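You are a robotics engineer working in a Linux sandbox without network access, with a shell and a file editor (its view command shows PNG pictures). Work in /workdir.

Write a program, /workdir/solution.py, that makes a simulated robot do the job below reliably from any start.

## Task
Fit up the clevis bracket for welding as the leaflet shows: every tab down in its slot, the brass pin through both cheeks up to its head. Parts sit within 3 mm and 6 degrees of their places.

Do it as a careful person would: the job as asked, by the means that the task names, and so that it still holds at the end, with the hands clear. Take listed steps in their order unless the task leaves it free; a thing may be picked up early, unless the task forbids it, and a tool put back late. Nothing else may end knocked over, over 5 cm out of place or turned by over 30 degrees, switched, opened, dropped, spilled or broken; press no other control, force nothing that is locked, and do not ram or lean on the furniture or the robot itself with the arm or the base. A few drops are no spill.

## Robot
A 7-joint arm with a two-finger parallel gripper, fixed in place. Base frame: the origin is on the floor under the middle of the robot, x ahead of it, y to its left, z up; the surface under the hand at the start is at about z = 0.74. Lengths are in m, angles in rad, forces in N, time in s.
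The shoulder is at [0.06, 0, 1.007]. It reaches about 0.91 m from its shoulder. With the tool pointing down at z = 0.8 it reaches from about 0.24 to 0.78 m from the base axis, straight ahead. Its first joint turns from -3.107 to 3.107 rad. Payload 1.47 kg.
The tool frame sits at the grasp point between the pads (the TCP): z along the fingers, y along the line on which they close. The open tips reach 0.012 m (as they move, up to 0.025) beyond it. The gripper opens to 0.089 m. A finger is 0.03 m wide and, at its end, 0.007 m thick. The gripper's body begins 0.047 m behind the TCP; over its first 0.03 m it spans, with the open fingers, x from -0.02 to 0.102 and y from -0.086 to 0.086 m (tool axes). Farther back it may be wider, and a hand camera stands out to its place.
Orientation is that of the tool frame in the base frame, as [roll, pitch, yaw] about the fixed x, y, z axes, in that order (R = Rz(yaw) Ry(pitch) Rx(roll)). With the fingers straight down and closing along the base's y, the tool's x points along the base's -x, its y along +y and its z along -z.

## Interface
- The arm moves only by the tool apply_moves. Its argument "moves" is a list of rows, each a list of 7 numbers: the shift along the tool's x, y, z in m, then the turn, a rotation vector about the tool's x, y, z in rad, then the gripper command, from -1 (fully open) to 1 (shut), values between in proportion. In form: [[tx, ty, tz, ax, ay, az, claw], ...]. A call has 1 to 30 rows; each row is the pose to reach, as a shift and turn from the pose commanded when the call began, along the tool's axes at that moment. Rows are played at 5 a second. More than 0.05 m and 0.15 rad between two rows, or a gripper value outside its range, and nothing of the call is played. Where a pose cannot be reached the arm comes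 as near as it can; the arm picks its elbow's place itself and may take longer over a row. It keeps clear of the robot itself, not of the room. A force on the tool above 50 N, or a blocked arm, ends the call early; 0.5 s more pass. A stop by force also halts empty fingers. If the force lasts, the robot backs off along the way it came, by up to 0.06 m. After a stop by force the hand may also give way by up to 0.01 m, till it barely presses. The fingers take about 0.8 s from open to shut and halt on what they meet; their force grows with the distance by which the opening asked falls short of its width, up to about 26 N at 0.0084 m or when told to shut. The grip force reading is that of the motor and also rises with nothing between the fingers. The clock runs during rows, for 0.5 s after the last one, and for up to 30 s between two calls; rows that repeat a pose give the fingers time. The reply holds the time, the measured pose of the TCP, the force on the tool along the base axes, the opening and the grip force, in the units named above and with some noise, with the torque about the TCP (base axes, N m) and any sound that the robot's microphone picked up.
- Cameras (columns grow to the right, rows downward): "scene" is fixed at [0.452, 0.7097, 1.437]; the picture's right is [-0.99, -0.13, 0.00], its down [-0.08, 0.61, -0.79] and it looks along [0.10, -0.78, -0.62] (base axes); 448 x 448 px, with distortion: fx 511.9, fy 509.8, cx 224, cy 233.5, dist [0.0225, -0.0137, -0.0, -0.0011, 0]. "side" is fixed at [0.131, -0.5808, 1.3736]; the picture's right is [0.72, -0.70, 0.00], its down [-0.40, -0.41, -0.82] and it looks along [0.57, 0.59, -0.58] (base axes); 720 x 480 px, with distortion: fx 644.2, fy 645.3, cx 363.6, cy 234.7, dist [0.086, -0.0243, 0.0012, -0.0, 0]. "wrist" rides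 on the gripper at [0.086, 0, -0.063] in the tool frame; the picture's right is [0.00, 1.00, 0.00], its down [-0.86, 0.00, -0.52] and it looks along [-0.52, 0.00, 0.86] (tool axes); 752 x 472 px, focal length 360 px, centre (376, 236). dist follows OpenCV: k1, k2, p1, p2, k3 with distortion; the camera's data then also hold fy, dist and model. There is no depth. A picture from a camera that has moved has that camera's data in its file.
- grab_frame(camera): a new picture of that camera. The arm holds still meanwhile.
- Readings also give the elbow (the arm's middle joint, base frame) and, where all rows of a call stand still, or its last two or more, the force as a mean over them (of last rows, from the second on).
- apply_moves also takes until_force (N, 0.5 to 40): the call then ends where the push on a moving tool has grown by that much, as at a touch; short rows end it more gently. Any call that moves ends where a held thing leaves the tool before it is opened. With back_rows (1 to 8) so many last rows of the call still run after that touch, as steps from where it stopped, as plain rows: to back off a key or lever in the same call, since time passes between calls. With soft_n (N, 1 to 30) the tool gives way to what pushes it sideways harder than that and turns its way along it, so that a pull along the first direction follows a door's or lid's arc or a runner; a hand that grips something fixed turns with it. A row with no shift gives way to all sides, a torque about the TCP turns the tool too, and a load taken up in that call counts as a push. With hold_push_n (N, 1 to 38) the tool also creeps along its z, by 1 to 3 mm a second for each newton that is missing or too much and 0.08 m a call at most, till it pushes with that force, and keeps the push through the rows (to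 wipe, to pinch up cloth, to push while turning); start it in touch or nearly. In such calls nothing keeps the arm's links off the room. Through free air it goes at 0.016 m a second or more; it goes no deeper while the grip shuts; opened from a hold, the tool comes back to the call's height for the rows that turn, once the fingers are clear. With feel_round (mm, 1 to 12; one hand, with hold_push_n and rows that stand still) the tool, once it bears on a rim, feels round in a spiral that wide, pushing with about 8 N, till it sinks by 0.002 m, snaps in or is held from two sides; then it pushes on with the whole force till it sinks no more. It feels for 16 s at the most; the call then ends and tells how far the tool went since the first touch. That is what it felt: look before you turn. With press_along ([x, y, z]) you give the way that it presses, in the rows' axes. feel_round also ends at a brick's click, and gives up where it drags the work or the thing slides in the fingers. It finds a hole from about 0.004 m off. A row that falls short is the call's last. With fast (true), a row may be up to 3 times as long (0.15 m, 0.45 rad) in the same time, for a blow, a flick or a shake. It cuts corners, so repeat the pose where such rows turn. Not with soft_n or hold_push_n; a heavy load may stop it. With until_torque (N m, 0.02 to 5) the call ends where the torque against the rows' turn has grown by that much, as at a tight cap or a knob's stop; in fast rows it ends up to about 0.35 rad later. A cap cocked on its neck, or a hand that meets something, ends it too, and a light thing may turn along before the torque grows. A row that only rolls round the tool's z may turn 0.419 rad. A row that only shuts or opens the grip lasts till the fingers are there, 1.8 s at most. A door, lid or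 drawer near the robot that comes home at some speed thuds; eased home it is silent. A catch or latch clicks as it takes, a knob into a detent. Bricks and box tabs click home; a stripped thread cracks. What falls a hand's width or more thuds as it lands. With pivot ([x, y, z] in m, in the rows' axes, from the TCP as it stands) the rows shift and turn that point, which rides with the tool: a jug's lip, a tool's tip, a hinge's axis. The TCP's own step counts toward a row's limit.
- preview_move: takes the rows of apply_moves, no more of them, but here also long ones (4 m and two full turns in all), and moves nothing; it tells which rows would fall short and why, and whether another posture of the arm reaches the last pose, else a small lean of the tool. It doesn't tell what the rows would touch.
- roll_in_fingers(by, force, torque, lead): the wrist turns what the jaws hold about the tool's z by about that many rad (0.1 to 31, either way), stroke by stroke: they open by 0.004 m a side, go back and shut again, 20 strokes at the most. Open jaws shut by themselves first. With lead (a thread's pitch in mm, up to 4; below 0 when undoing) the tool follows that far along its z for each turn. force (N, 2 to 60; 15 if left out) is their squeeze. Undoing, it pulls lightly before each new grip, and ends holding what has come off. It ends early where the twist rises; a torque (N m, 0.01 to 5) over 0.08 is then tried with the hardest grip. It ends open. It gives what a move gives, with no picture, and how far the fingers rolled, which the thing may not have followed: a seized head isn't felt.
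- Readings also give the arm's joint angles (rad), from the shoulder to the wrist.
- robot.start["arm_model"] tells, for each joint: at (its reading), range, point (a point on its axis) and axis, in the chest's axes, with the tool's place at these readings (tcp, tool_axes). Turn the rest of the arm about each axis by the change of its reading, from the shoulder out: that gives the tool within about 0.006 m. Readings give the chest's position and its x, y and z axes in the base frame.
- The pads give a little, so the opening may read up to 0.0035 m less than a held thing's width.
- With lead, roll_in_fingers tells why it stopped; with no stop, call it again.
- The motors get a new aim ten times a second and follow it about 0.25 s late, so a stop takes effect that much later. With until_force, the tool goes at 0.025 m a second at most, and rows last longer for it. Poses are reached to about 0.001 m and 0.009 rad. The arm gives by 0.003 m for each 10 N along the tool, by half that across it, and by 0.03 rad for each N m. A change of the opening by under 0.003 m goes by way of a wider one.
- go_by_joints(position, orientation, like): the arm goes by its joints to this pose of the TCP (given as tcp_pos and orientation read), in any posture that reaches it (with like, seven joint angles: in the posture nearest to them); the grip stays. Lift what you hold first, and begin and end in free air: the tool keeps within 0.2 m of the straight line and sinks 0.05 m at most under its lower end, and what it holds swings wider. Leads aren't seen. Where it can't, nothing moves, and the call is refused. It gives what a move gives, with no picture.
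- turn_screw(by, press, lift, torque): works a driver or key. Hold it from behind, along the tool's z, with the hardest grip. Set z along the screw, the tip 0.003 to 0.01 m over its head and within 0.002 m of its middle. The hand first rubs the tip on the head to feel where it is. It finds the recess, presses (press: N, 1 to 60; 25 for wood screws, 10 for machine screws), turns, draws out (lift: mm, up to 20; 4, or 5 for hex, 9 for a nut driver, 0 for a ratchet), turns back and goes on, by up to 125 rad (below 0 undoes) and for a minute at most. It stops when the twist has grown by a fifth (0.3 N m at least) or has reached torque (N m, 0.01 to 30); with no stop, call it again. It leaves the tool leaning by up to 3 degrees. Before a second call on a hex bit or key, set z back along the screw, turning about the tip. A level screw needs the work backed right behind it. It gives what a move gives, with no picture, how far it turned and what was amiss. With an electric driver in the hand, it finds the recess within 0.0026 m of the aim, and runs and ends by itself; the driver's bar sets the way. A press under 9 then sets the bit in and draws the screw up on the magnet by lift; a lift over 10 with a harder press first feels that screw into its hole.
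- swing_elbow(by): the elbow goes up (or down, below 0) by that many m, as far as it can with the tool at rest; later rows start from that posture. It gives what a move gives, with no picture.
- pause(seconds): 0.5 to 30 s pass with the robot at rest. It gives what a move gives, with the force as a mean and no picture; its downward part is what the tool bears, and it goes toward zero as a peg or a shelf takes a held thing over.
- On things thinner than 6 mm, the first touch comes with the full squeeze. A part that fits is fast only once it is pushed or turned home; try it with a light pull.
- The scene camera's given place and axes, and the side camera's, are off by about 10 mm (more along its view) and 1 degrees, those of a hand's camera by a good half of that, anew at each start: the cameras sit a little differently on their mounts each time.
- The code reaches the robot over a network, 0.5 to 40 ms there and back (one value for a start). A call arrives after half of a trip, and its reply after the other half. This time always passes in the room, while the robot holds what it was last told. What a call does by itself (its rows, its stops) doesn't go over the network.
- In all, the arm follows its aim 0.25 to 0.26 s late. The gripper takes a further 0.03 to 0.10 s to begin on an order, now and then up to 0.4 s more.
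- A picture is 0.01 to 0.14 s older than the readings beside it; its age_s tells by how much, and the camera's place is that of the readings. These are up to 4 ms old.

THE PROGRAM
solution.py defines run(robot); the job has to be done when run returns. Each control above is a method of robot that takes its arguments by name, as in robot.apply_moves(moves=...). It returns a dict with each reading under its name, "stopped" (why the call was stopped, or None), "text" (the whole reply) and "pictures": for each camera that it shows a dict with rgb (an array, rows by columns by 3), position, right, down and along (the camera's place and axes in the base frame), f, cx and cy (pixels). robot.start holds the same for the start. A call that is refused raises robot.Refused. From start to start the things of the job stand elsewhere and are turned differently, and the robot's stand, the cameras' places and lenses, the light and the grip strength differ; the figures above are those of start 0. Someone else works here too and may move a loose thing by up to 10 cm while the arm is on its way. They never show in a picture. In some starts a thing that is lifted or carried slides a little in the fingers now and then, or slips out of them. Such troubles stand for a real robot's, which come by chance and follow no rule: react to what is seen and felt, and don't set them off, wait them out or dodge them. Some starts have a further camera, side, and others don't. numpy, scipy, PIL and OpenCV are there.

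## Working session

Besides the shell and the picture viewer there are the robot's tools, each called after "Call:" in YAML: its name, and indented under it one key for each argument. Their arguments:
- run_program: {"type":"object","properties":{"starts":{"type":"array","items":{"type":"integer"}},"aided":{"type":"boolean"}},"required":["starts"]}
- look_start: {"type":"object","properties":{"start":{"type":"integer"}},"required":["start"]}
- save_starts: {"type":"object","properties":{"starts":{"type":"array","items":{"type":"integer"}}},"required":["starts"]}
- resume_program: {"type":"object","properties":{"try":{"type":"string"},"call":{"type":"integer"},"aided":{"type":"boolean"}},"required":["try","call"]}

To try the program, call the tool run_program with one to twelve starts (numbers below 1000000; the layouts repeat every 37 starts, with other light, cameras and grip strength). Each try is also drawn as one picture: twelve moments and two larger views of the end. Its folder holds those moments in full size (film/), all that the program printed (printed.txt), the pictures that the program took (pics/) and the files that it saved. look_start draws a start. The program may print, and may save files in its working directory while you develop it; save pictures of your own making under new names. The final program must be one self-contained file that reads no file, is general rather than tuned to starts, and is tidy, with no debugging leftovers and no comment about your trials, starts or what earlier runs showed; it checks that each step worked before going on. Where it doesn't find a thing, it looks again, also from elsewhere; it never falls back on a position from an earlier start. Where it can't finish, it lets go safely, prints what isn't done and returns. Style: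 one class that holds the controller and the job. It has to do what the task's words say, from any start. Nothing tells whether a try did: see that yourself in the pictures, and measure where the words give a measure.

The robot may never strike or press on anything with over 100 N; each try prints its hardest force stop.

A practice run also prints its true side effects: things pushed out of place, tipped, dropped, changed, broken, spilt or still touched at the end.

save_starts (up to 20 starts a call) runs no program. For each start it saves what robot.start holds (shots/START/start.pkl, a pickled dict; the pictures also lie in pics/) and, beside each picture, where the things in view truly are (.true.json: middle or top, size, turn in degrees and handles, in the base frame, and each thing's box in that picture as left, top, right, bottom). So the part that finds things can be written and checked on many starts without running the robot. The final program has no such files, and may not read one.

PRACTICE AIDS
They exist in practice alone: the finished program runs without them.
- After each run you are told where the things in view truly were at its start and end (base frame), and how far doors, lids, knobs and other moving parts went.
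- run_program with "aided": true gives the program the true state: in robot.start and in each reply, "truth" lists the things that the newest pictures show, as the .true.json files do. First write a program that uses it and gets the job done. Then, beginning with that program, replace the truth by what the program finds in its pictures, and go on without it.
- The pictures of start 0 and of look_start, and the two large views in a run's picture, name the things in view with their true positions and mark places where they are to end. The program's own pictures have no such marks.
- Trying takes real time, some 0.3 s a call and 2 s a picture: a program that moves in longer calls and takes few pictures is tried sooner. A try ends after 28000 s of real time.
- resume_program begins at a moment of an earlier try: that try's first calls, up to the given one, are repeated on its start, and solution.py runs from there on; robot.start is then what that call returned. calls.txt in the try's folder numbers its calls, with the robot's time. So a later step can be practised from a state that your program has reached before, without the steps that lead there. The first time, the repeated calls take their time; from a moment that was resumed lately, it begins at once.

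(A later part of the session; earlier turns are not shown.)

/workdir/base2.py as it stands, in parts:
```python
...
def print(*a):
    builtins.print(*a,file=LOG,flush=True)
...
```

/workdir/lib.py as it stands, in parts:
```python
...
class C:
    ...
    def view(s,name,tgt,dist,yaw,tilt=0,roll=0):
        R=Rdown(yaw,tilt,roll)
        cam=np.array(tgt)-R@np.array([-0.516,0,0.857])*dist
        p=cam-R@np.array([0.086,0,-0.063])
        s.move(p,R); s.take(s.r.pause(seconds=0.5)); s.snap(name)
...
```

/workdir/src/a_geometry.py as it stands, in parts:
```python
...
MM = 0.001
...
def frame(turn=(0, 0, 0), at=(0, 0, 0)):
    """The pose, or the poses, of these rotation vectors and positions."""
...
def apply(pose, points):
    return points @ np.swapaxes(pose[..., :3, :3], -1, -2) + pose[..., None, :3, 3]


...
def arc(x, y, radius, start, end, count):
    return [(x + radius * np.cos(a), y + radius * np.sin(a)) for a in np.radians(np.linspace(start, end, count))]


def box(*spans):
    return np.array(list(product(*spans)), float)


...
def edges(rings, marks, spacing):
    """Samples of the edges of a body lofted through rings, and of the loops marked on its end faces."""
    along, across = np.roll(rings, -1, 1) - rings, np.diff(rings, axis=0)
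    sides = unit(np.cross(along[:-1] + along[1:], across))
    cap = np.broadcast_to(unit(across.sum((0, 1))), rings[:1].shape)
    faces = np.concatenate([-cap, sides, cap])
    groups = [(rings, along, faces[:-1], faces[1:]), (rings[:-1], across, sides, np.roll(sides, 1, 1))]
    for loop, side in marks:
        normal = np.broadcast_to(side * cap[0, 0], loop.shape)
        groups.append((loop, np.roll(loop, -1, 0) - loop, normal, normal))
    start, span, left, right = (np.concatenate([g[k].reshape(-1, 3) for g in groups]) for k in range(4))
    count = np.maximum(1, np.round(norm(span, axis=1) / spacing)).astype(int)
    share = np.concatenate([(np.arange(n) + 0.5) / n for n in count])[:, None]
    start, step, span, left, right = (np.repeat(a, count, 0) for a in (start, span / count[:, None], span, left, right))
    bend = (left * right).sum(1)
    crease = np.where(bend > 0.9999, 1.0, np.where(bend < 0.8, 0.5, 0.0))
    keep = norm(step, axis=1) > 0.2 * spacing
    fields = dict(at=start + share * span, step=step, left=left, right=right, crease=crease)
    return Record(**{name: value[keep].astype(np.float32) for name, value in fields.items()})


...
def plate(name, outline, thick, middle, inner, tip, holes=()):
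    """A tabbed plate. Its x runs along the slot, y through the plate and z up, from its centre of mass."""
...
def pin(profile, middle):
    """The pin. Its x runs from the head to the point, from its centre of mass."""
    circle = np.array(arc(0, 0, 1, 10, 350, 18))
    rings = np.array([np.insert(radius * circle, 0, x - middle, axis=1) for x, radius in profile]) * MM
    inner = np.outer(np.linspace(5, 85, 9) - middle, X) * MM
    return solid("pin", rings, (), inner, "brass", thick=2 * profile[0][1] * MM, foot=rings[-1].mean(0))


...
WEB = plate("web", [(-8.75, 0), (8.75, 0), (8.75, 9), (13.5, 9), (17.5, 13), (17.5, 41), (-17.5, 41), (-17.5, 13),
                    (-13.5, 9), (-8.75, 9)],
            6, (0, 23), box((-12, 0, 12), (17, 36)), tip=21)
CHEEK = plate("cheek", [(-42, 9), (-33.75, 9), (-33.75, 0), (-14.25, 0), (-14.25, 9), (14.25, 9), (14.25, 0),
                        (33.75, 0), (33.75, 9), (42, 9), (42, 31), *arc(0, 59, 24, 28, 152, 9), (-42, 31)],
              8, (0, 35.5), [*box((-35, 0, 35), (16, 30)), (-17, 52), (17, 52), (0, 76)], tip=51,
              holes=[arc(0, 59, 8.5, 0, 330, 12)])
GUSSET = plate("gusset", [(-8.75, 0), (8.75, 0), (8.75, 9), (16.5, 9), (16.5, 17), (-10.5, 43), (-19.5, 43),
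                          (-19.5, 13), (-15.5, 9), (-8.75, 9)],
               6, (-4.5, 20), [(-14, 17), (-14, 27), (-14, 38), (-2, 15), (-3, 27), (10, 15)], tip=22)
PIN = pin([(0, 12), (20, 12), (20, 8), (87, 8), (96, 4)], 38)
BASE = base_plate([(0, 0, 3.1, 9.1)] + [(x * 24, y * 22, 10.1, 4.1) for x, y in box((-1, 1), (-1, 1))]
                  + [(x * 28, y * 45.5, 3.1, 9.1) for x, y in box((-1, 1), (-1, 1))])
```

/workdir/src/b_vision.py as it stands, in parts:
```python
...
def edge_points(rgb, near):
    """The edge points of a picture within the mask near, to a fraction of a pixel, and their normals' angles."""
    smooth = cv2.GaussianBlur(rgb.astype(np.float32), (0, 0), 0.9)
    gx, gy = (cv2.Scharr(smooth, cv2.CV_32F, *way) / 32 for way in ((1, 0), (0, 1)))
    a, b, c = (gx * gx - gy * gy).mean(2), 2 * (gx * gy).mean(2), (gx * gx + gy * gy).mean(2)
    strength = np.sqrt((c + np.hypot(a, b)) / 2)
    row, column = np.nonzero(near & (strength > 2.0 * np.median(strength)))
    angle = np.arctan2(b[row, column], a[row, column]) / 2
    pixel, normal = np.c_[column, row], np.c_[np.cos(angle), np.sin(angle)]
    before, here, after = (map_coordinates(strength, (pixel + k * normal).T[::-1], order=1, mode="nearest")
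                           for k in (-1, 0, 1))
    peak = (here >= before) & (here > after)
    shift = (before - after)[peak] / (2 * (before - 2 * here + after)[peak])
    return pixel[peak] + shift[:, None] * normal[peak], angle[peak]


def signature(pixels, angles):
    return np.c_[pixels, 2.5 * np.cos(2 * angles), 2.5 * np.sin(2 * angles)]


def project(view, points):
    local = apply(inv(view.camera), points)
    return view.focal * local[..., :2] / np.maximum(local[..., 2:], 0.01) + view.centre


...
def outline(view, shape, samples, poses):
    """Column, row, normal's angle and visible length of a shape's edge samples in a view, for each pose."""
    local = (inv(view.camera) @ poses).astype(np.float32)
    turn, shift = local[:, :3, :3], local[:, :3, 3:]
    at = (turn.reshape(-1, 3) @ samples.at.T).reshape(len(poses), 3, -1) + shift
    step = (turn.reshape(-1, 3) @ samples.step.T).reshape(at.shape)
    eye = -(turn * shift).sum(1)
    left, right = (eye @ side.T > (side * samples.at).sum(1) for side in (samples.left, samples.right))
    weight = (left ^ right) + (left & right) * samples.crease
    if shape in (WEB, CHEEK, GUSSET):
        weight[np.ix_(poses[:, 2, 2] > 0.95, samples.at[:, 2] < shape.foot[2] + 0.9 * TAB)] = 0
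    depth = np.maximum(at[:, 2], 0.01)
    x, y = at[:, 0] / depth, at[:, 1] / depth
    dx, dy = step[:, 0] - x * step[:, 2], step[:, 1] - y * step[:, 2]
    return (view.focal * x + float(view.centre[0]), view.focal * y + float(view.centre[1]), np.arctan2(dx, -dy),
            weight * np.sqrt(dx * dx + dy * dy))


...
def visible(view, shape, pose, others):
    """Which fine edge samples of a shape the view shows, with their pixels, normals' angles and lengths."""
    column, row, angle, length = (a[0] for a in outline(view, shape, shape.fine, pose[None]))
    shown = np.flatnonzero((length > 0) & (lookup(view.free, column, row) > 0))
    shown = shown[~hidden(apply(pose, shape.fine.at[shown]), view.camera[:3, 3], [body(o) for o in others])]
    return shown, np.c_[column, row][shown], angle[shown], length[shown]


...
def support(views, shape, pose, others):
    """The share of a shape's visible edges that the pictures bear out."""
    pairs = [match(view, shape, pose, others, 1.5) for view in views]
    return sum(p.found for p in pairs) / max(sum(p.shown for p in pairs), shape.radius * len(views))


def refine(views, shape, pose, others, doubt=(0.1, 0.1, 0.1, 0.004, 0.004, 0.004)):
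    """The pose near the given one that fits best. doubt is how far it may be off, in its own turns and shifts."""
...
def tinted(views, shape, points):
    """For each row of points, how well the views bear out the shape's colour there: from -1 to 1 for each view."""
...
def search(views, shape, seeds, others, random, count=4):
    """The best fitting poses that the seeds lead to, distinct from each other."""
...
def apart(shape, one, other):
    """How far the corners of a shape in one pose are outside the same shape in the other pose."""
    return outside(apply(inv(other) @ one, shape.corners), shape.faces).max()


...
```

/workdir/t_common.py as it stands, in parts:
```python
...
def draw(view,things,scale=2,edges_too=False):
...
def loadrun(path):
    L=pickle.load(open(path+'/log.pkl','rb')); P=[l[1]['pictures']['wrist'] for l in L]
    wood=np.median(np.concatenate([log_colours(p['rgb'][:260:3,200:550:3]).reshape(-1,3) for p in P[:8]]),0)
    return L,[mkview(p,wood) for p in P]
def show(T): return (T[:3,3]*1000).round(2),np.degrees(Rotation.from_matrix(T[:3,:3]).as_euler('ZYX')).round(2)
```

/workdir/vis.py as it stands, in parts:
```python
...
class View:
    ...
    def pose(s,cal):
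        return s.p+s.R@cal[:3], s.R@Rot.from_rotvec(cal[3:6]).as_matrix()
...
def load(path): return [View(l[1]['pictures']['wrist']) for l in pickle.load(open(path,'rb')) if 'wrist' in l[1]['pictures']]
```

View /workdir/v/a.png

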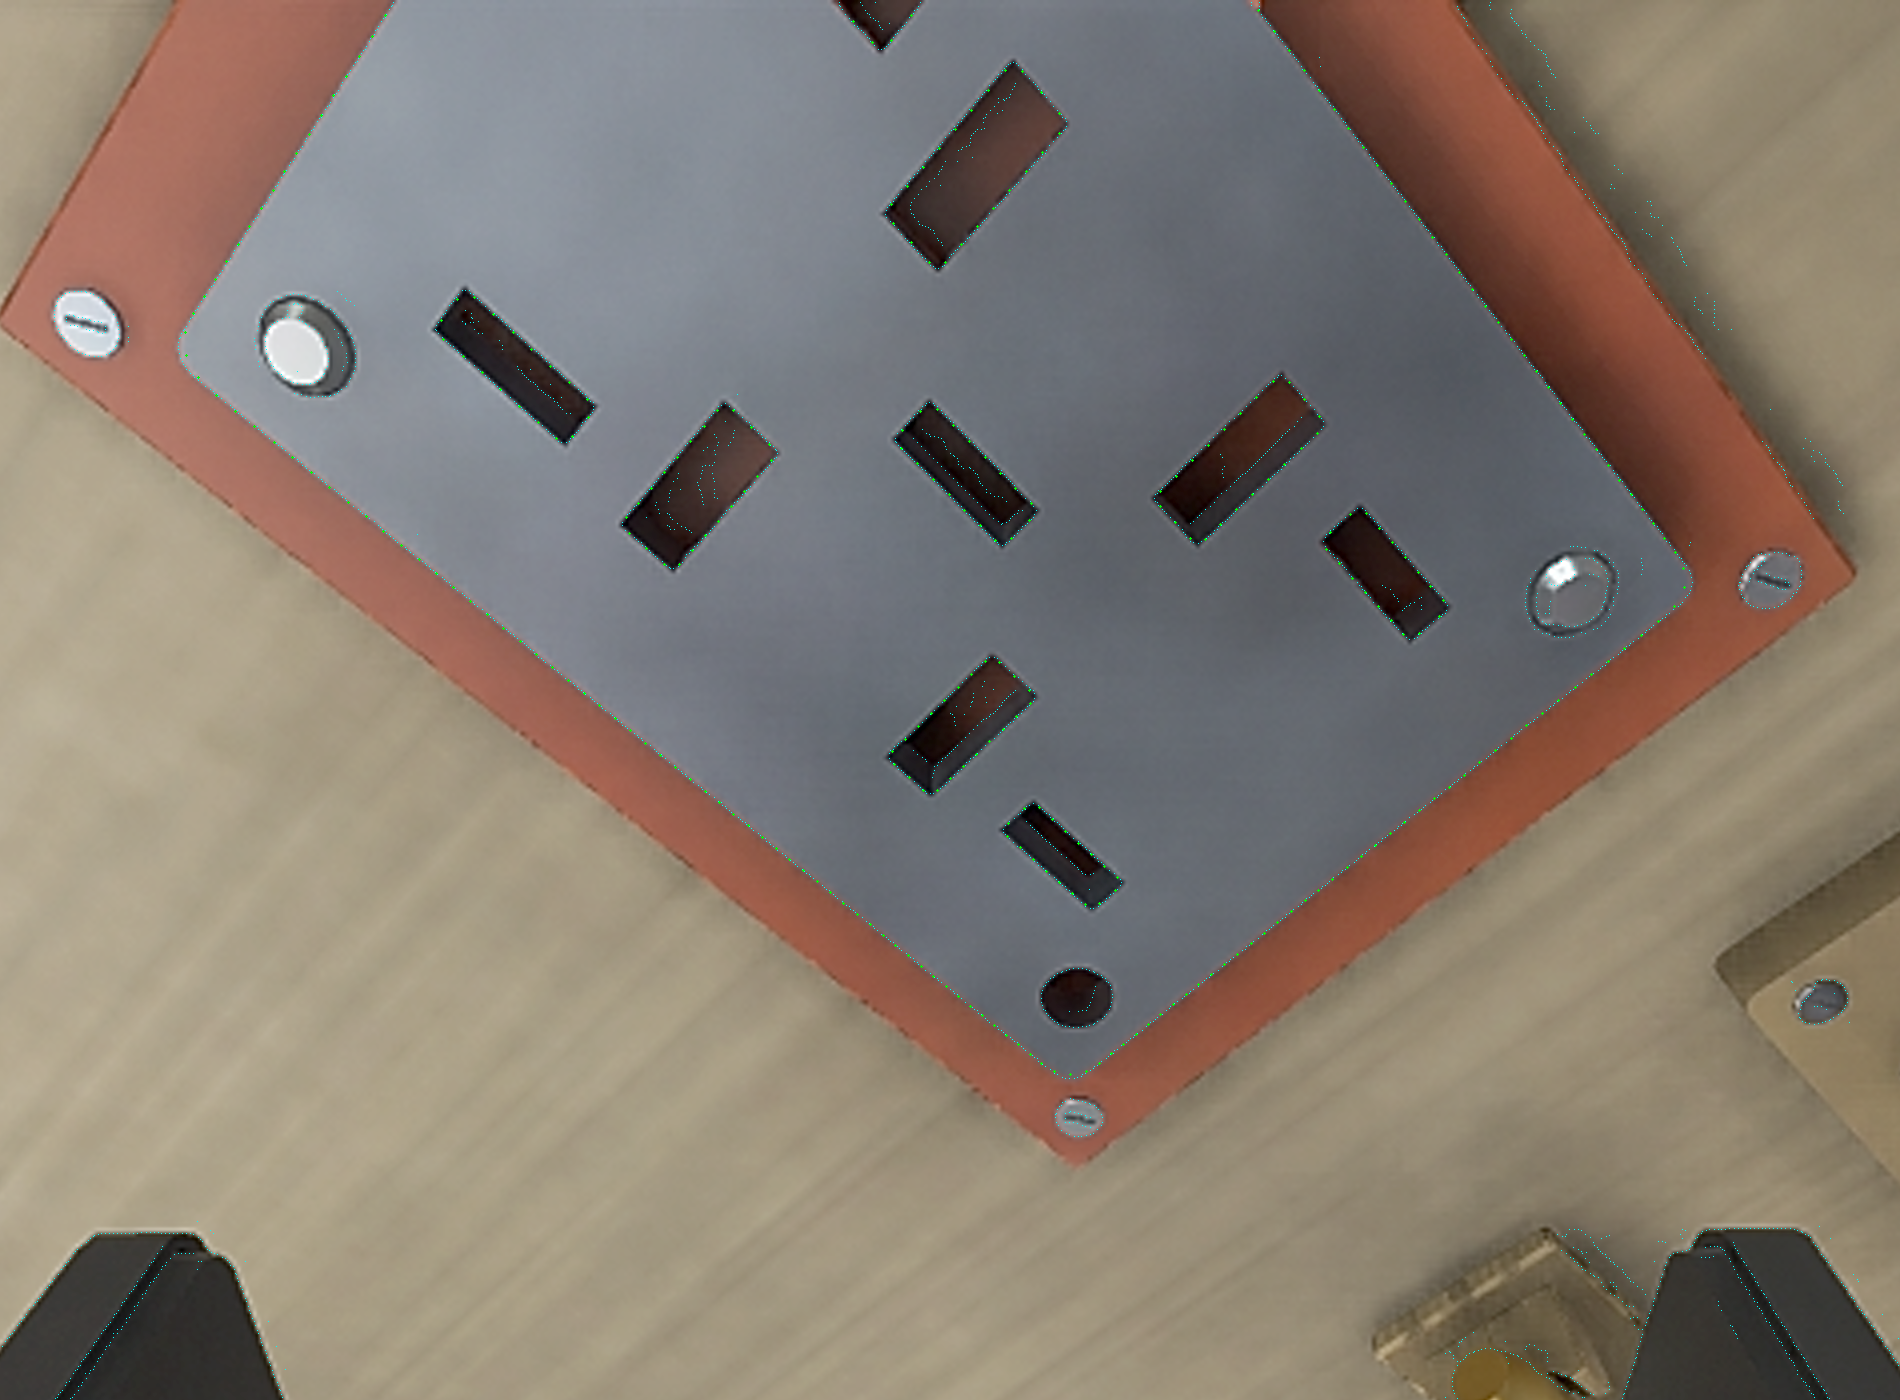

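```bash
cd /workdir && cat >> src/a_geometry.py <<'EOF'


# The hand

OPEN = 0.089
CAMERA = np.array([0.086, 0, -0.063])


def fingertip(width):
    """How far the fingertips reach beyond the TCP at an opening."""
    return np.interp(width, (0.015, 0.03, 0.045, 0.06, 0.075, 0.084, 0.089), (25.1, 24.9, 23.7, 21.3, 17.5, 14.3, 12.3)) * MM


def hand_boxes(width):
    """The hand in the tool frame, as boxes given by their spans along x, y and z. The fingers come first."""
    gap, tip = width / 2 / MM, fingertip(width) / MM
    finger = [((-15, 15), (gap, gap + 7), (tip - 17, tip)), ((-15, 15), (gap, gap + 14), (tip - 36, tip - 17)),
              ((-16, 16), (gap, gap + 23), (tip - 56, tip - 36)), ((-10, 10), (gap, 54 + 0.72 * gap), (-90, tip - 54))]
    rest = [((-22, 24), (-52, 52), (-90, -47)), ((-36, 36), (-50, 50), (-250, -100)),
            ((-56, -35), (-16, 16), (-125, -81)), ((72, 106), (-25, 25), (-100, -56))]
    return np.array([(x, (side * y[0], side * y[1]), z) for x, y, z in finger for side in (-1, 1)] + rest) * MM


def hand_points(width):
    """Points along the edges of the hand's boxes, in the tool frame."""
    points = []
    for index, spans in enumerate(hand_boxes(width)):
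        for axis, (low, high) in enumerate(spans):
            line = np.linspace(low, high, int(abs(high - low) / (4 * MM if index < 4 else 9 * MM)) + 2)
            points.append(box(*spans[:axis], line, *spans[axis + 1:]))
    return np.unique(np.concatenate(points), axis=0)
EOF
cat >> src/b_vision.py <<'EOF'


def free_of_fingers(view, margin):
    """The mask of the pixels that are neither on the picture's border nor within margin pixels of the fingers."""
    covered = np.zeros(view.colours["steel"].shape, np.uint8)
    for spans in hand_boxes(view.width)[:6]:
        pixels = project(view, apply(view.tool, box(*spans)))
        cv2.fillConvexPoly(covered, cv2.convexHull(np.int32(np.round(pixels))), 1)
    free = 1 - cv2.dilate(covered, np.ones((2 * margin + 1,) * 2, np.uint8))
    return np.pad(free[3:-3, 3:-3], 3)


def resting_turns(shape, count, random, fallen):
    """Random orientations in which a part may rest: upright, or if it may have fallen also flat, leaning or tipped."""
    lean, tip = np.zeros((2, count))
    if fallen and shape is PIN:
        tip = random.normal(0, 0.15, count)
    elif fallen:
        kind = random.choice(4, count, p=(0.25, 0.35, 0.25, 0.15))
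        lean = np.choose(kind, (0, np.pi / 2, random.uniform(0, np.pi / 2, count), 0)) * random.choice((-1, 1), count)
        tip = np.where(kind > 0, random.uniform(-np.pi, np.pi, count), 0)
    turns = Rotation.from_euler("ZXY", np.c_[random.uniform(-np.pi, np.pi, count), lean, tip])
    return frame(turns.as_rotvec())


def scatter(views, shape, low, high, bench, random, fallen):
    """Poses between the corners low and high in which a part would rest on something and have its colour."""
    turns = resting_turns(shape, 2000, random, fallen)
    drop = apply(turns, shape.corners)[..., 2].min(1)
    count = int(np.clip(np.prod(np.subtract(high, low)) * (3e7 if fallen else 3e6), 1e5, 1e6))
    which = random.integers(len(turns), size=count)
    middles = np.c_[random.uniform(low, high, (count, 2)), bench - drop[which] + random.uniform(-0.001, 0.02, count)]
    agreed = np.flatnonzero(tinted(views, shape, shape.inner[:1] * 0 + middles[:, None]) > 1.2)
    seeds = frame(at=middles[agreed]) @ turns[which[agreed]]
    tints = np.concatenate([tinted(views, shape, apply(part, shape.inner)) for part in np.array_split(seeds, 20)])
    return seeds[tints > 0.6]
EOF
python3 - <<'EOF'
s=open('/workdir/t_common.py').read()
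s+='''
def finish(L,V,mount):
    for l,v in zip(L,V):
        v.width=l[2]['width']; v.tool=frame(Rotation.from_euler('xyz',l[2]['orientation']).as_rotvec(),l[2]['tcp_pos']); v.camera=v.nominal@mount; v.free=free_of_fingers(v,3)
def truths(B):
    B=np.array([round(B[0]/.025)*.025,round(B[1]/.025)*.025,.743]); out=[]
    for sh,at,yaw in [(CHEEK,(0,.235,0),0),(CHEEK,(0,.293,0),0),(WEB,(0,.179,0),np.pi/2)]+[(GUSSET,(.0555,y,0),0) for y in (-.169,-.223,-.277,-.331)]+[(PIN,(-.045,-.212+.048,.023),np.pi/2)]:
        out.append(Record(shape=sh,pose=frame(Z*yaw,B+at)@frame(at=-sh.foot)))
    return out
'''
open('/workdir/t_common.py','w').write(s)
EOF
cat > t3.py <<'EOF'
from t_common import *
np.set_printoptions(suppress=True,linewidth=200)
cal=pickle.load(open('cal12.pkl','rb'))
print([(s.name,len(s.coarse.at),len(s.fine.at)) for s in (WEB,CHEEK,GUSSET,PIN,BASE)],len(hand_points(.026)))
for s in (0,1,3,7,17,18,39,50):
    L,V=loadrun(f'runs/012_start{s}'); m,b=cal[s]; finish(L,V,m); T=truths(b[:3,3]); print(s)
    for k,i in ((1,14),(2,17),(7,20),(3,23),(6,26)):
        t=T[k]; o=[x for x in T if x is not t]; vs=[V[i],V[i+2]]
        p=refine(vs,t.shape,t.pose,o); d=inv(t.pose)@p
        ps=refine(V[:8],t.shape,t.pose,o); ds=inv(t.pose)@ps
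        print('  ',t.shape.name,*show(d),round(support(vs,t.shape,p,o),2),'   survey',*show(ds),round(support(V[:8],t.shape,ps,o),2))
        t.pose=p
    if s==7:
        ims=[]
        for i,k in ((14,1),(16,1),(17,2),(19,2),(20,7),(22,7),(23,3),(25,3)):
            c=project(V[i],T[k].pose[None,:3,3])[0]; im=np.pad(draw(V[i],T,4,True),((400,400),(400,400),(0,0))); x,y=(c*4+400).astype(int)
            ims.append(im[y-300:y+300,x-240:x+240])
        cv2.imwrite('v/a.png',np.vstack([np.hstack(ims[:4]),np.hstack(ims[4:])]))
        v=V[22]; cv2.imwrite('v/b.png',np.hstack([v.rgb[...,::-1]//2+v.free[...,None]*100,np.dstack([v.colours[k] for k in ('steel','brass','jig')])]))
EOF
python3 t3.py
```

```text
[('web', 46, 138), ('cheek', 115, 365), ('gusset', 42, 134), ('pin', 270, 864), ('base plate', 202, 650)] 740
0
   cheek [-0.73  0.52 -1.  ] [-0.17 -0.04 -0.18] 0.79    survey [-0.06  0.55 -1.44] [-0.67 -0.4  -0.06] 0.79
   web [ 0.55  0.64 -1.04] [ 0.1   0.18 -0.07] 0.8    survey [ 0.61  0.18 -0.75] [ 0.35 -0.63 -1.29] 0.7
   pin [ 1.12  0.52 -0.95] [-0.17 -0.61 -2.7 ] 0.51    survey [ 1.41  1.05 -0.37] [ 0.   -1.13 -2.35] 0.55
   gusset [-0.81  0.51 -1.17] [ 0.23  1.21 -0.22] 0.88    survey [-0.74  0.39 -1.77] [-0.35  1.61 -0.18] 0.75
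   gusset [-0.75  0.58 -1.78] [ 0.11  1.24 -0.47] 0.83    survey [-0.97  0.23 -2.54] [ 1.22  1.25 -1.93] 0.57
1
   cheek [-0.61  0.15 -0.54] [-0.11  0.02 -0.12] 0.88    survey [-1.32  0.13 -0.81] [ 0.32 -0.09 -0.13] 0.83
   web [ 0.46  0.89 -0.69] [ 0.22  0.18 -0.29] 0.87    survey [ 0.11  1.28 -0.67] [-0.47  0.27 -0.65] 0.79
   pin [ 0.65  0.63 -0.88] [ 0.17 -0.71 -2.1 ] 0.55    survey [ 0.81  0.71 -0.41] [ 0.15 -0.33  2.87] 0.58
   gusset [-0.94 -0.   -0.84] [ 0.34  1.16 -0.05] 0.89    survey [-1.3   0.19 -1.25] [ 0.58  1.38 -0.32] 0.76
   gusset [-0.98  0.17 -0.89] [ 0.38  1.3  -0.09] 0.88    survey [-1.32  0.16 -0.9 ] [ 0.41  0.74 -0.2 ] 0.76
3
   cheek [-0.08  0.1  -1.  ] [-0.15 -0.19 -0.  ] 0.86    survey [ 0.19  0.3  -1.19] [-0.07 -0.13  0.02] 0.79
   web [ 0.25  0.33 -0.98] [ 0.21 -0.07 -0.33] 0.85    survey [ 0.34 -0.11 -1.32] [-0.08 -0.63  0.02] 0.76
   pin [ 0.74  0.06 -0.58] [ 0.02 -1.19 -0.12] 0.53    survey [0.86 0.31 0.29] [-0.12 -0.18 -0.94] 0.55
   gusset [-0.21  0.34 -0.99] [-0.17  1.16  0.16] 0.87    survey [ 0.61  0.49 -2.04] [-0.16  2.11  0.27] 0.7
   gusset [-0.25  0.08 -0.99] [-0.05  1.53 -0.01] 0.86    survey [ 0.12  0.03 -1.19] [ 0.44  2.38 -0.46] 0.76
7
   cheek [-0.77 -0.16 -1.03] [-0.32  0.13 -0.16] 0.84    survey [ 0.46 -0.37 -2.  ] [-0.65  0.16 -0.4 ] 0.74
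   web [-0.48  0.74 -1.32] [ 0.25  1.19 -0.09] 0.82    survey [ 0.01 -1.01 -2.23] [ 0.25 -0.11 -2.13] 0.64
   pin [ 0.36  0.84 -1.  ] [ 0.31 -1.44  0.69] 0.48    survey [ 0.37  0.67 -0.56] [ 0.72 -0.15  1.06] 0.49
   gusset [-1.15 -0.04 -1.12] [-0.26  1.18 -0.07] 0.77    survey [ 0.29 -0.64 -2.17] [-0.93  0.7  -0.94] 0.69
   gusset [-0.76 -0.18 -1.36] [-0.3   1.82 -0.53] 0.86    survey [-0.46 -1.3  -1.43] [-0.55  1.41 -0.61] 0.72
17
   cheek [ 0.45  0.32 -0.8 ] [-0.16 -0.02 -0.04] 0.88    survey [ 0.99  0.23 -1.71] [-0.23  0.13 -0.16] 0.82
   web [-0.1  -0.4  -0.94] [ 0.51 -0.11 -0.22] 0.86    survey [ 0.25 -1.07 -1.77] [-0.42 -0.07 -0.17] 0.79
   pin [ 1.   -0.38 -0.8 ] [-0.21 -1.08 -2.19] 0.56    survey [0.49 0.19 0.96] [-0.43  0.4  -2.92] 0.6
   gusset [ 0.14  0.32 -0.82] [-0.09  1.16 -0.08] 0.88    survey [ 0.48  0.04 -1.43] [ 0.01  1.64 -0.22] 0.8
   gusset [ 0.18  0.29 -1.14] [-0.    1.2  -0.19] 0.9    survey [ 0.32  0.04 -1.71] [ 0.33  2.62 -0.35] 0.78
18
   cheek [-0.18 -1.22 -1.07] [-0.16 -0.16 -0.09] 0.87    survey [-0.33 -1.04 -1.82] [-0.03 -0.18 -0.34] 0.84
   web [-0.96  0.21 -1.29] [0.09 0.18 0.06] 0.85    survey [-0.87  0.21 -1.49] [-0.24 -0.41 -0.87] 0.78
   pin [ 0.13  0.07 -0.87] [-0.08  0.19 -1.1 ] 0.54    survey [-0.77  0.03  0.56] [ 0.27 -0.47  3.26] 0.67
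   gusset [-0.3  -1.08 -1.06] [ 0.42  0.93 -0.18] 0.95    survey [-0.11 -1.15 -1.38] [-0.16  2.03 -0.14] 0.76
   gusset [-0.3  -1.1  -1.07] [ 0.19  1.21 -0.21] 0.89    survey [-0.06 -1.02 -1.32] [ 0.59  2.1  -0.18] 0.75
39
   cheek [ 0.03 -0.88 -1.35] [-0.08 -0.18 -0.1 ] 0.8    survey [-0.82 -0.37 -1.26] [ 0.39 -0.42 -0.03] 0.73
   web [-0.53  0.21 -0.88] [ 0.47  0.28 -0.24] 0.8    survey [-0.28  0.73 -0.16] [-0.38 -0.77 -0.51] 0.67
   pin [ 0.44 -0.03 -0.01] [ 0.31 -0.72  0.77] 0.52    survey [-0.08 -0.11  0.63] [ 0.1  -0.05  0.11] 0.5
   gusset [-0.18 -0.72 -1.55] [0.2  0.93 0.2 ] 0.82    survey [-0.5  -0.47 -0.86] [ 0.14  1.28 -0.24] 0.68
   gusset [-0.48 -0.7  -1.09] [ 0.11  1.34 -0.14] 0.82    survey [-0.21 -0.2  -1.69] [-0.43  1.76 -0.68] 0.71
50
   cheek [ 0.28 -0.85 -1.45] [ 0.03  0.02 -0.08] 0.88    survey [-0.12 -0.89 -1.75] [ 0.36 -0.   -0.18] 0.83
   web [-0.7  -0.43 -1.08] [ 0.33  0.14 -0.46] 0.81    survey [-1.46  0.68 -0.05] [ 0.07 -0.75 -0.9 ] 0.75
   pin [-0.16 -0.63 -1.46] [ 0.1  -0.79  1.63] 0.58    survey [ 0.04 -0.17 -0.86] [-0.05 -0.02 -1.55] 0.58
   gusset [ 0.38 -0.95 -1.67] [ 0.21  1.06 -0.03] 0.9    survey [-0.08 -0.84 -1.84] [ 0.82  1.85 -0.73] 0.82
   gusset [ 0.39 -0.88 -1.41] [ 0.18  1.08 -0.27] 0.92    survey [-0.1  -0.76 -1.71] [ 0.66  1.36 -0.63] 0.78
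```

View /workdir/v/a.png

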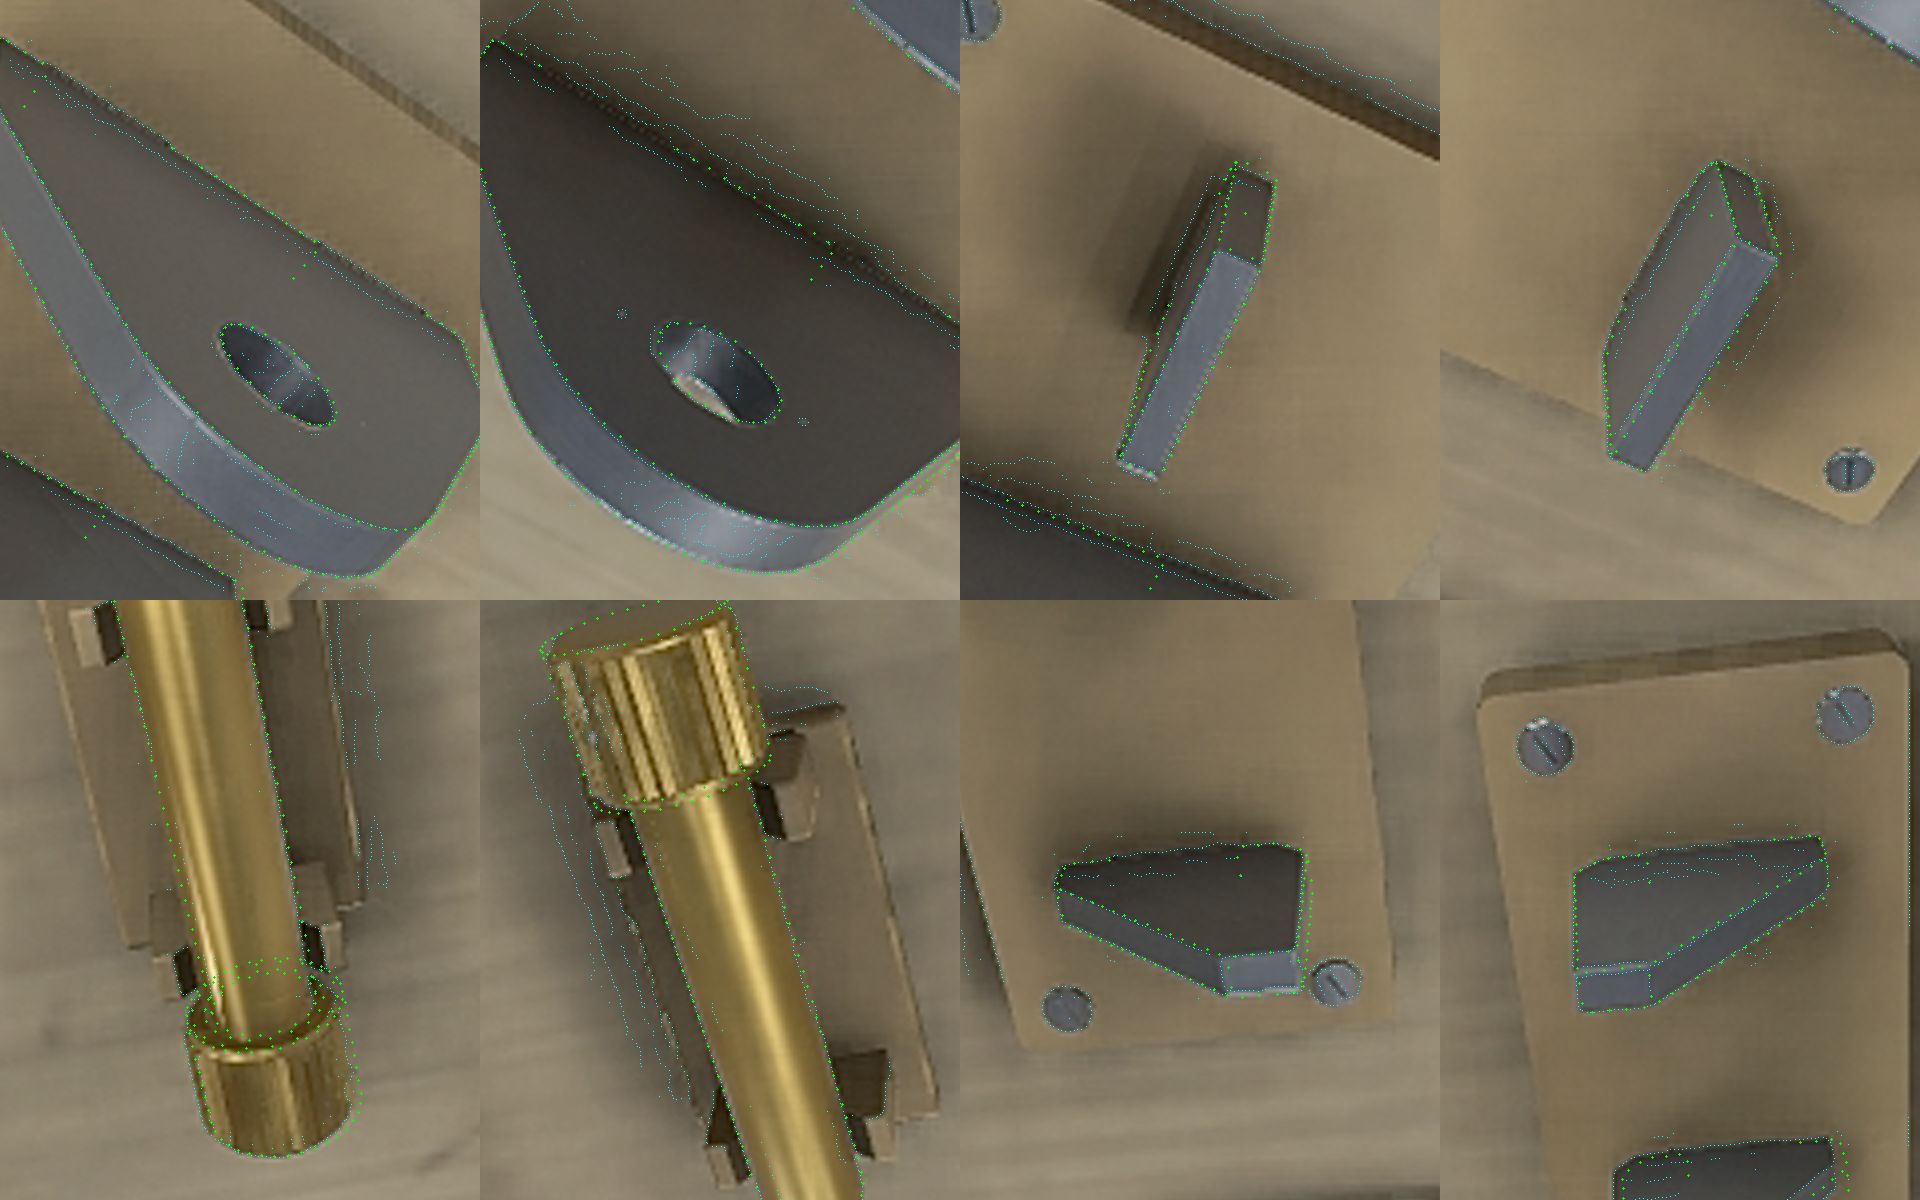

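View /workdir/v/b.png

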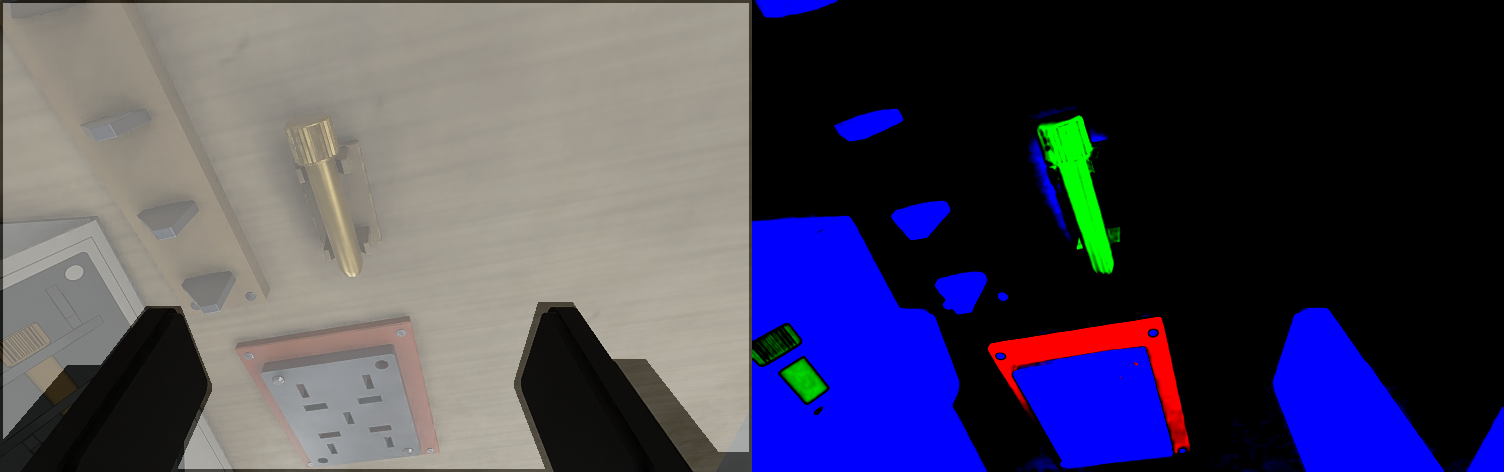

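```bash
cd /workdir && python3 - <<'EOF'
s=open('src/a_geometry.py').read()
s=s.replace("""(rings[:-1], across, sides, np.roll(sides, 1, 1))]""","""(rings[:-1], across, sides, np.roll(sides, 1, 1))]""")
s=s.replace("""    keep = norm(step, axis=1) > 0.2 * spacing
""","""    keep = (norm(step, axis=1) > 0.2 * spacing) & ((np.cross(left, right) * step).sum(1) < 1e-9)
""")
open('src/a_geometry.py','w').write(s)
s=open('src/b_vision.py').read()
old=s[s.index("    before, here, after = "):s.index("    shift = (before - after)")]
s=s.replace(old,'''    behind, before, here, after, ahead = (
        map_coordinates(strength, (pixel + k * normal).T[::-1], order=1, mode="nearest") for k in (-3, -1, 0, 1, 3))
    peak = (here >= before) & (here > after) & (here > 1.6 * np.minimum(behind, ahead))
''')
s=s.replace("""    weight = (left ^ right) + (left & right) * samples.crease
""","""    weight = (left ^ right) + (left & right) * samples.crease * (shape is not PIN)
""")
open('src/b_vision.py','w').write(s)
EOF
cat > t4.py <<'EOF'
from t_common import *
np.set_printoptions(suppress=True,linewidth=200)
print([(s.name,len(s.coarse.at),len(s.fine.at)) for s in (WEB,CHEEK,GUSSET,PIN,BASE)])
cal=pickle.load(open('cal12.pkl','rb')); D=[]
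for s in (0,1,3,7,17,18,39,50):
    L,V=loadrun(f'runs/012_start{s}'); m,b=cal[s]; finish(L,V,m); T=truths(b[:3,3])
    off=b[:3,3]-np.r_[np.round(b[:2,3]/.025)*.025,.758]
    for t in T: t.pose[:3,3]+=off
    for v in V: v.rgb=None; v.colours=None
    D.append((V[14:],T))
def fit(sh,make,x0,label):
    x=np.array(x0,float)
    for reach in (2.5,2,1.5):
        cur=make(x); obs=[]
        for V,T in D:
            for t in T:
                if t.shape is not sh: continue
                pose=t.pose@frame(at=sh.foot-cur.foot)
                for v in V:
                    if norm(v.camera[:3,3]-pose[:3,3])>.27: continue
                    shown,px,an,le=visible(v,cur,pose,[o for o in T if o is not t])
                    if sh is not PIN: k=cur.fine.at[shown][:,2]-cur.foot[2]>.0095; shown,px,an,le=shown[k],px[k],an[k],le[k]
                    if not len(shown): continue
                    g,n=v.tree.query(signature(px,an)); k=g<reach
                    obs.append((v,t.pose@frame(at=sh.foot),shown[k],v.points[n[k]],np.c_[np.cos(an),np.sin(an)][k],np.sqrt(le[k]/.0025)))
        n0=len(cur.fine.at)
        J=[]
        def pts(x):
            c=make(x); assert len(c.fine.at)==n0; return c.fine.at.astype(float)-c.foot
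        P0=pts(x); dP=np.array([(pts(x+1e-2*e)-P0)/1e-2 for e in np.eye(len(x))])
        def f(d):
            P=P0+np.tensordot(d,dP,1)
            return np.concatenate([((project(v,apply(p,P[i]))-tg)*n).sum(1)*w for v,p,i,tg,n,w in obs]+[d*.5])
        r=least_squares(f,np.zeros(len(x)),loss='soft_l1',f_scale=.3); x=x+r.x
    print(sh.name,dict(zip(label.split(),x.round(2).tolist())),r.fun.std().round(2),len(r.fun))
tab=[(-8.75,9),(-8.75,0),(8.75,0),(8.75,9)]
fit(GUSSET,lambda x:plate('g',tab+[(x[0],9),(x[0],x[1]),(x[2],x[3]),(x[4],x[3]),(x[4],x[5]),(x[6],9)],x[7],(-4.5,20),[(0,20)],22),[16.53,17.03,-10.5,43,-19.5,13.03,-15.53,6],'right hshort topend top left cliph clipu thick')
fit(WEB,lambda x:plate('g',tab+[(x[0]-x[1],9),(x[0],9+x[1]),(x[0],x[2]),(-x[0],x[2]),(-x[0],9+x[1]),(-x[0]+x[1],9)],x[3],(0,23),[(0,20)],22),[17.5,4.03,41,6],'half clip top thick')
fit(CHEEK,lambda x:plate('g',[(-x[0],9),(x[0],9),(x[0],x[1]),*arc(0,x[2],x[3],x[4],180-x[4],9),(-x[0],x[1])],x[5],(0,35.5),[(0,20)],22,[arc(0,x[6],x[7],0,330,12)]),[42,31,59,24,28,8,59,8.5],'half side cz r ang thick holez holer')
fit(PIN,lambda x:pin([(x[0],x[1]),(x[2],x[1]),(x[2],x[3]),(x[4],x[3]),(96,x[5])],38),[0,12,20,8,87,4],'back rhead under rshaft taper rtip')
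EOF
python3 t4.py
```

```text
[('web', 44, 134), ('cheek', 111, 353), ('gusset', 40, 130), ('pin', 252, 846), ('base plate', 202, 650)]
gusset {'right': 16.42, 'hshort': 15.45, 'topend': -9.78, 'top': 42.7, 'left': -19.46, 'cliph': 12.56, 'clipu': -15.6, 'thick': 5.86} 0.39 9351
web {'half': 17.28, 'clip': 3.62, 'top': 40.41, 'thick': 6.07} 0.44 1877
cheek {'half': 41.89, 'side': 30.57, 'cz': 58.84, 'r': 23.9, 'ang': 29.4, 'thick': 7.8, 'holez': 58.69, 'holer': 8.6} 0.46 10016
pin {'back': 0.57, 'rhead': 11.83, 'under': 19.82, 'rshaft': 7.93, 'taper': 89.67, 'rtip': 5.41} 0.55 4671
```

```bash
cd /workdir && python3 - <<'EOF'
s=open('src/a_geometry.py').read()
s=s.replace("(16.5, 17), (-10.5, 43)","(16.5, 15.8), (-9.9, 43)").replace("(87, 8), (96, 4)","(89, 8), (96, 5)")
s=s.replace("(-2, 15), (-3, 27), (10, 15)]","(-2, 15), (-3, 27), (10, 14)]")
open('src/a_geometry.py','w').write(s)
EOF
cat > t5.py <<'EOF'
from t_common import *
np.set_printoptions(suppress=True,linewidth=200)
cal=pickle.load(open('cal12.pkl','rb')); rng=np.random.default_rng(0)
for s in (0,7,18):
    L,V=loadrun(f'runs/012_start{s}'); m,b=cal[s]; finish(L,V,m); T=truths(b[:3,3]); print(s)
    known=[Record(shape=BASE,pose=b)]; vs=V[:8]
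    for sh,n in ((CHEEK,2),(GUSSET,4),(WEB,1),(PIN,1)):
        t=time.time(); seeds=scatter(vs,sh,(.4,-.5),(.85,.55),b[2,3]-.018,rng,False); t1=time.time()
        P=search(vs,sh,seeds,known,rng,n+2); print(sh.name,len(seeds),round(t1-t,1),round(time.time()-t1,1))
        for p in P:
            p=refine(vs,sh,p,known); print('    ',*show(inv(b)@p@frame(at=sh.foot)),round(support(vs,sh,p,known),2), round(min(apart(sh,p,x.pose) for x in T if x.shape is sh)*1000,1))
        known+=[x for x in T if x.shape is sh]
EOF
python3 t5.py
```

```text
0
cheek 126564 5.7 22.2
     [ -0.29 235.32 -15.42] [0.07 0.13 0.22] 0.74 1.1
     [ -0.13 292.87 -15.82] [-0.49 -0.42 -0.06] 0.72 1.7
     [ -0.26 235.42 -15.44] [0.15 0.08 0.29] 0.74 1.1
     [ -0.33 235.17 -15.36] [179.99  -0.17  -0.13] 0.74 1.1
gusset 145481 5.7 12.8
     [  0.08 171.6  -12.71] [-88.63  -6.31   0.53] 0.54 362.4
     [  0.64 178.81 -15.84] [-89.17   4.49   1.59] 0.48 363.9
     [ -0.59 169.45 -11.37] [-88.19  -9.27  -0.57] 0.53 362.3
     [  0.41 182.05 -16.04] [92.04 -1.75 -2.26] 0.53 365.0
     [  0.24 178.59 -11.33] [-89.32   5.12   1.  ] 0.52 363.5
     [  0.52 170.05 -12.03] [-90.31  -8.99   1.78] 0.53 362.7
web 144015 4.7 15.0
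     [  0.45 179.37 -15.1 ] [90.41 -0.88 -1.45] 0.69 1.2
     [  0.46 179.36 -15.24] [-89.59   0.7    1.47] 0.69 1.3
     [  0.43 179.34 -14.98] [90.4  -0.94 -1.42] 0.69 1.1
pin 304 3.0 5.0
     [ -44.57 -162.83    7.93] [89.8  -0.66  7.16] 0.56 2.4
     [ -44.61 -163.38    8.08] [89.81 -0.08  6.1 ] 0.55 1.7
     [ -44.77 -163.49    7.41] [90.03  0.83 -0.73] 0.55 1.9
7
cheek 116153 5.9 30.9
     [  0.15 234.93 -15.72] [-0.44 -0.01 -0.02] 0.78 2.0
     [  0.27 234.34 -15.5 ] [179.12   0.12   0.38] 0.77 1.9
     [  0.18 234.99 -15.86] [179.91  -0.01   0.14] 0.78 2.1
     [ -0.43 292.36 -15.82] [-0.5  -0.22 -0.34] 0.68 2.1
gusset 129308 4.4 11.3
     [  1.68 178.13 -18.55] [-88.92   1.31   1.29] 0.45 363.4
     [  3.35 177.9  -17.62] [-93.44   0.62   5.71] 0.43 363.5
     [  1.6  181.52 -17.36] [89.94 -0.72 -1.71] 0.51 363.9
     [  2.85 178.63 -18.02] [-88.95   3.11   4.02] 0.46 363.4
     [  2.81 171.26 -13.75] [-87.03  -7.32   3.3 ] 0.41 362.1
     [  3.23 178.34 -15.63] [-89.18   2.3    4.01] 0.43 363.3
web 127766 3.7 12.3
     [  2.14 179.21 -16.02] [-89.     0.29   3.16] 0.61 2.6
     [  2.36 180.1  -16.76] [90.77 -0.83 -2.94] 0.62 3.2
     [  1.2  178.71 -16.61] [-89.51  -0.72   1.42] 0.63 2.9
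pin 245 4.3 5.3
     [ -44.08 -164.03    9.18] [90.52 -0.3   0.48] 0.49 1.2
     [ -44.61 -162.5     4.08] [91.07  1.98  1.22] 0.43 5.5
     [ -44.26 -163.78    9.99] [90.78 -1.17  4.19] 0.48 1.7
18
cheek 104159 5.3 24.3
     [ -0.28 234.78 -15.29] [ 0.33  0.14 -0.1 ] 0.81 1.6
     [ -0.28 234.76 -15.28] [-179.67   -0.14    0.11] 0.81 1.6
     [  0.15 292.95 -16.06] [179.97   0.2    0.3 ] 0.73 2.0
     [  0.13 292.88 -16.06] [179.93   0.17   0.34] 0.73 2.0
gusset 115433 4.2 17.6
     [  0.75 176.27 -14.17] [-90.05  -9.34   1.04] 0.57 367.4
     [  0.25 171.78 -13.97] [-89.91 -11.67   0.29] 0.57 364.5
     [  1.08 183.61 -16.66] [88.94 -3.31 -1.29] 0.66 364.5
     [  1.78 178.86 -13.58] [89.65 29.26 -3.39] 0.56 365.9
     [  1.53 180.34 -18.53] [-88.55   4.76   1.93] 0.59 363.6
     [  1.29 178.76 -17.75] [-88.56   3.11   1.62] 0.6 362.5
web 114464 6.2 15.5
     [  0.36 179.25 -15.62] [89.65 -0.23 -0.81] 0.78 1.6
     [  0.46 179.74 -15.79] [-90.27   0.8    0.91] 0.77 1.8
     [  0.36 179.19 -15.68] [89.63 -0.04 -0.78] 0.78 1.6
pin 293 3.1 5.6
     [ -45.2  -164.06    8.47] [90.11  1.35  4.87] 0.69 2.0
     [ -45.39 -163.89    8.57] [90.57  0.6   4.82] 0.7 1.2
     [ -45.39 -163.83    8.42] [90.59  0.78  2.42] 0.69 1.2
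```

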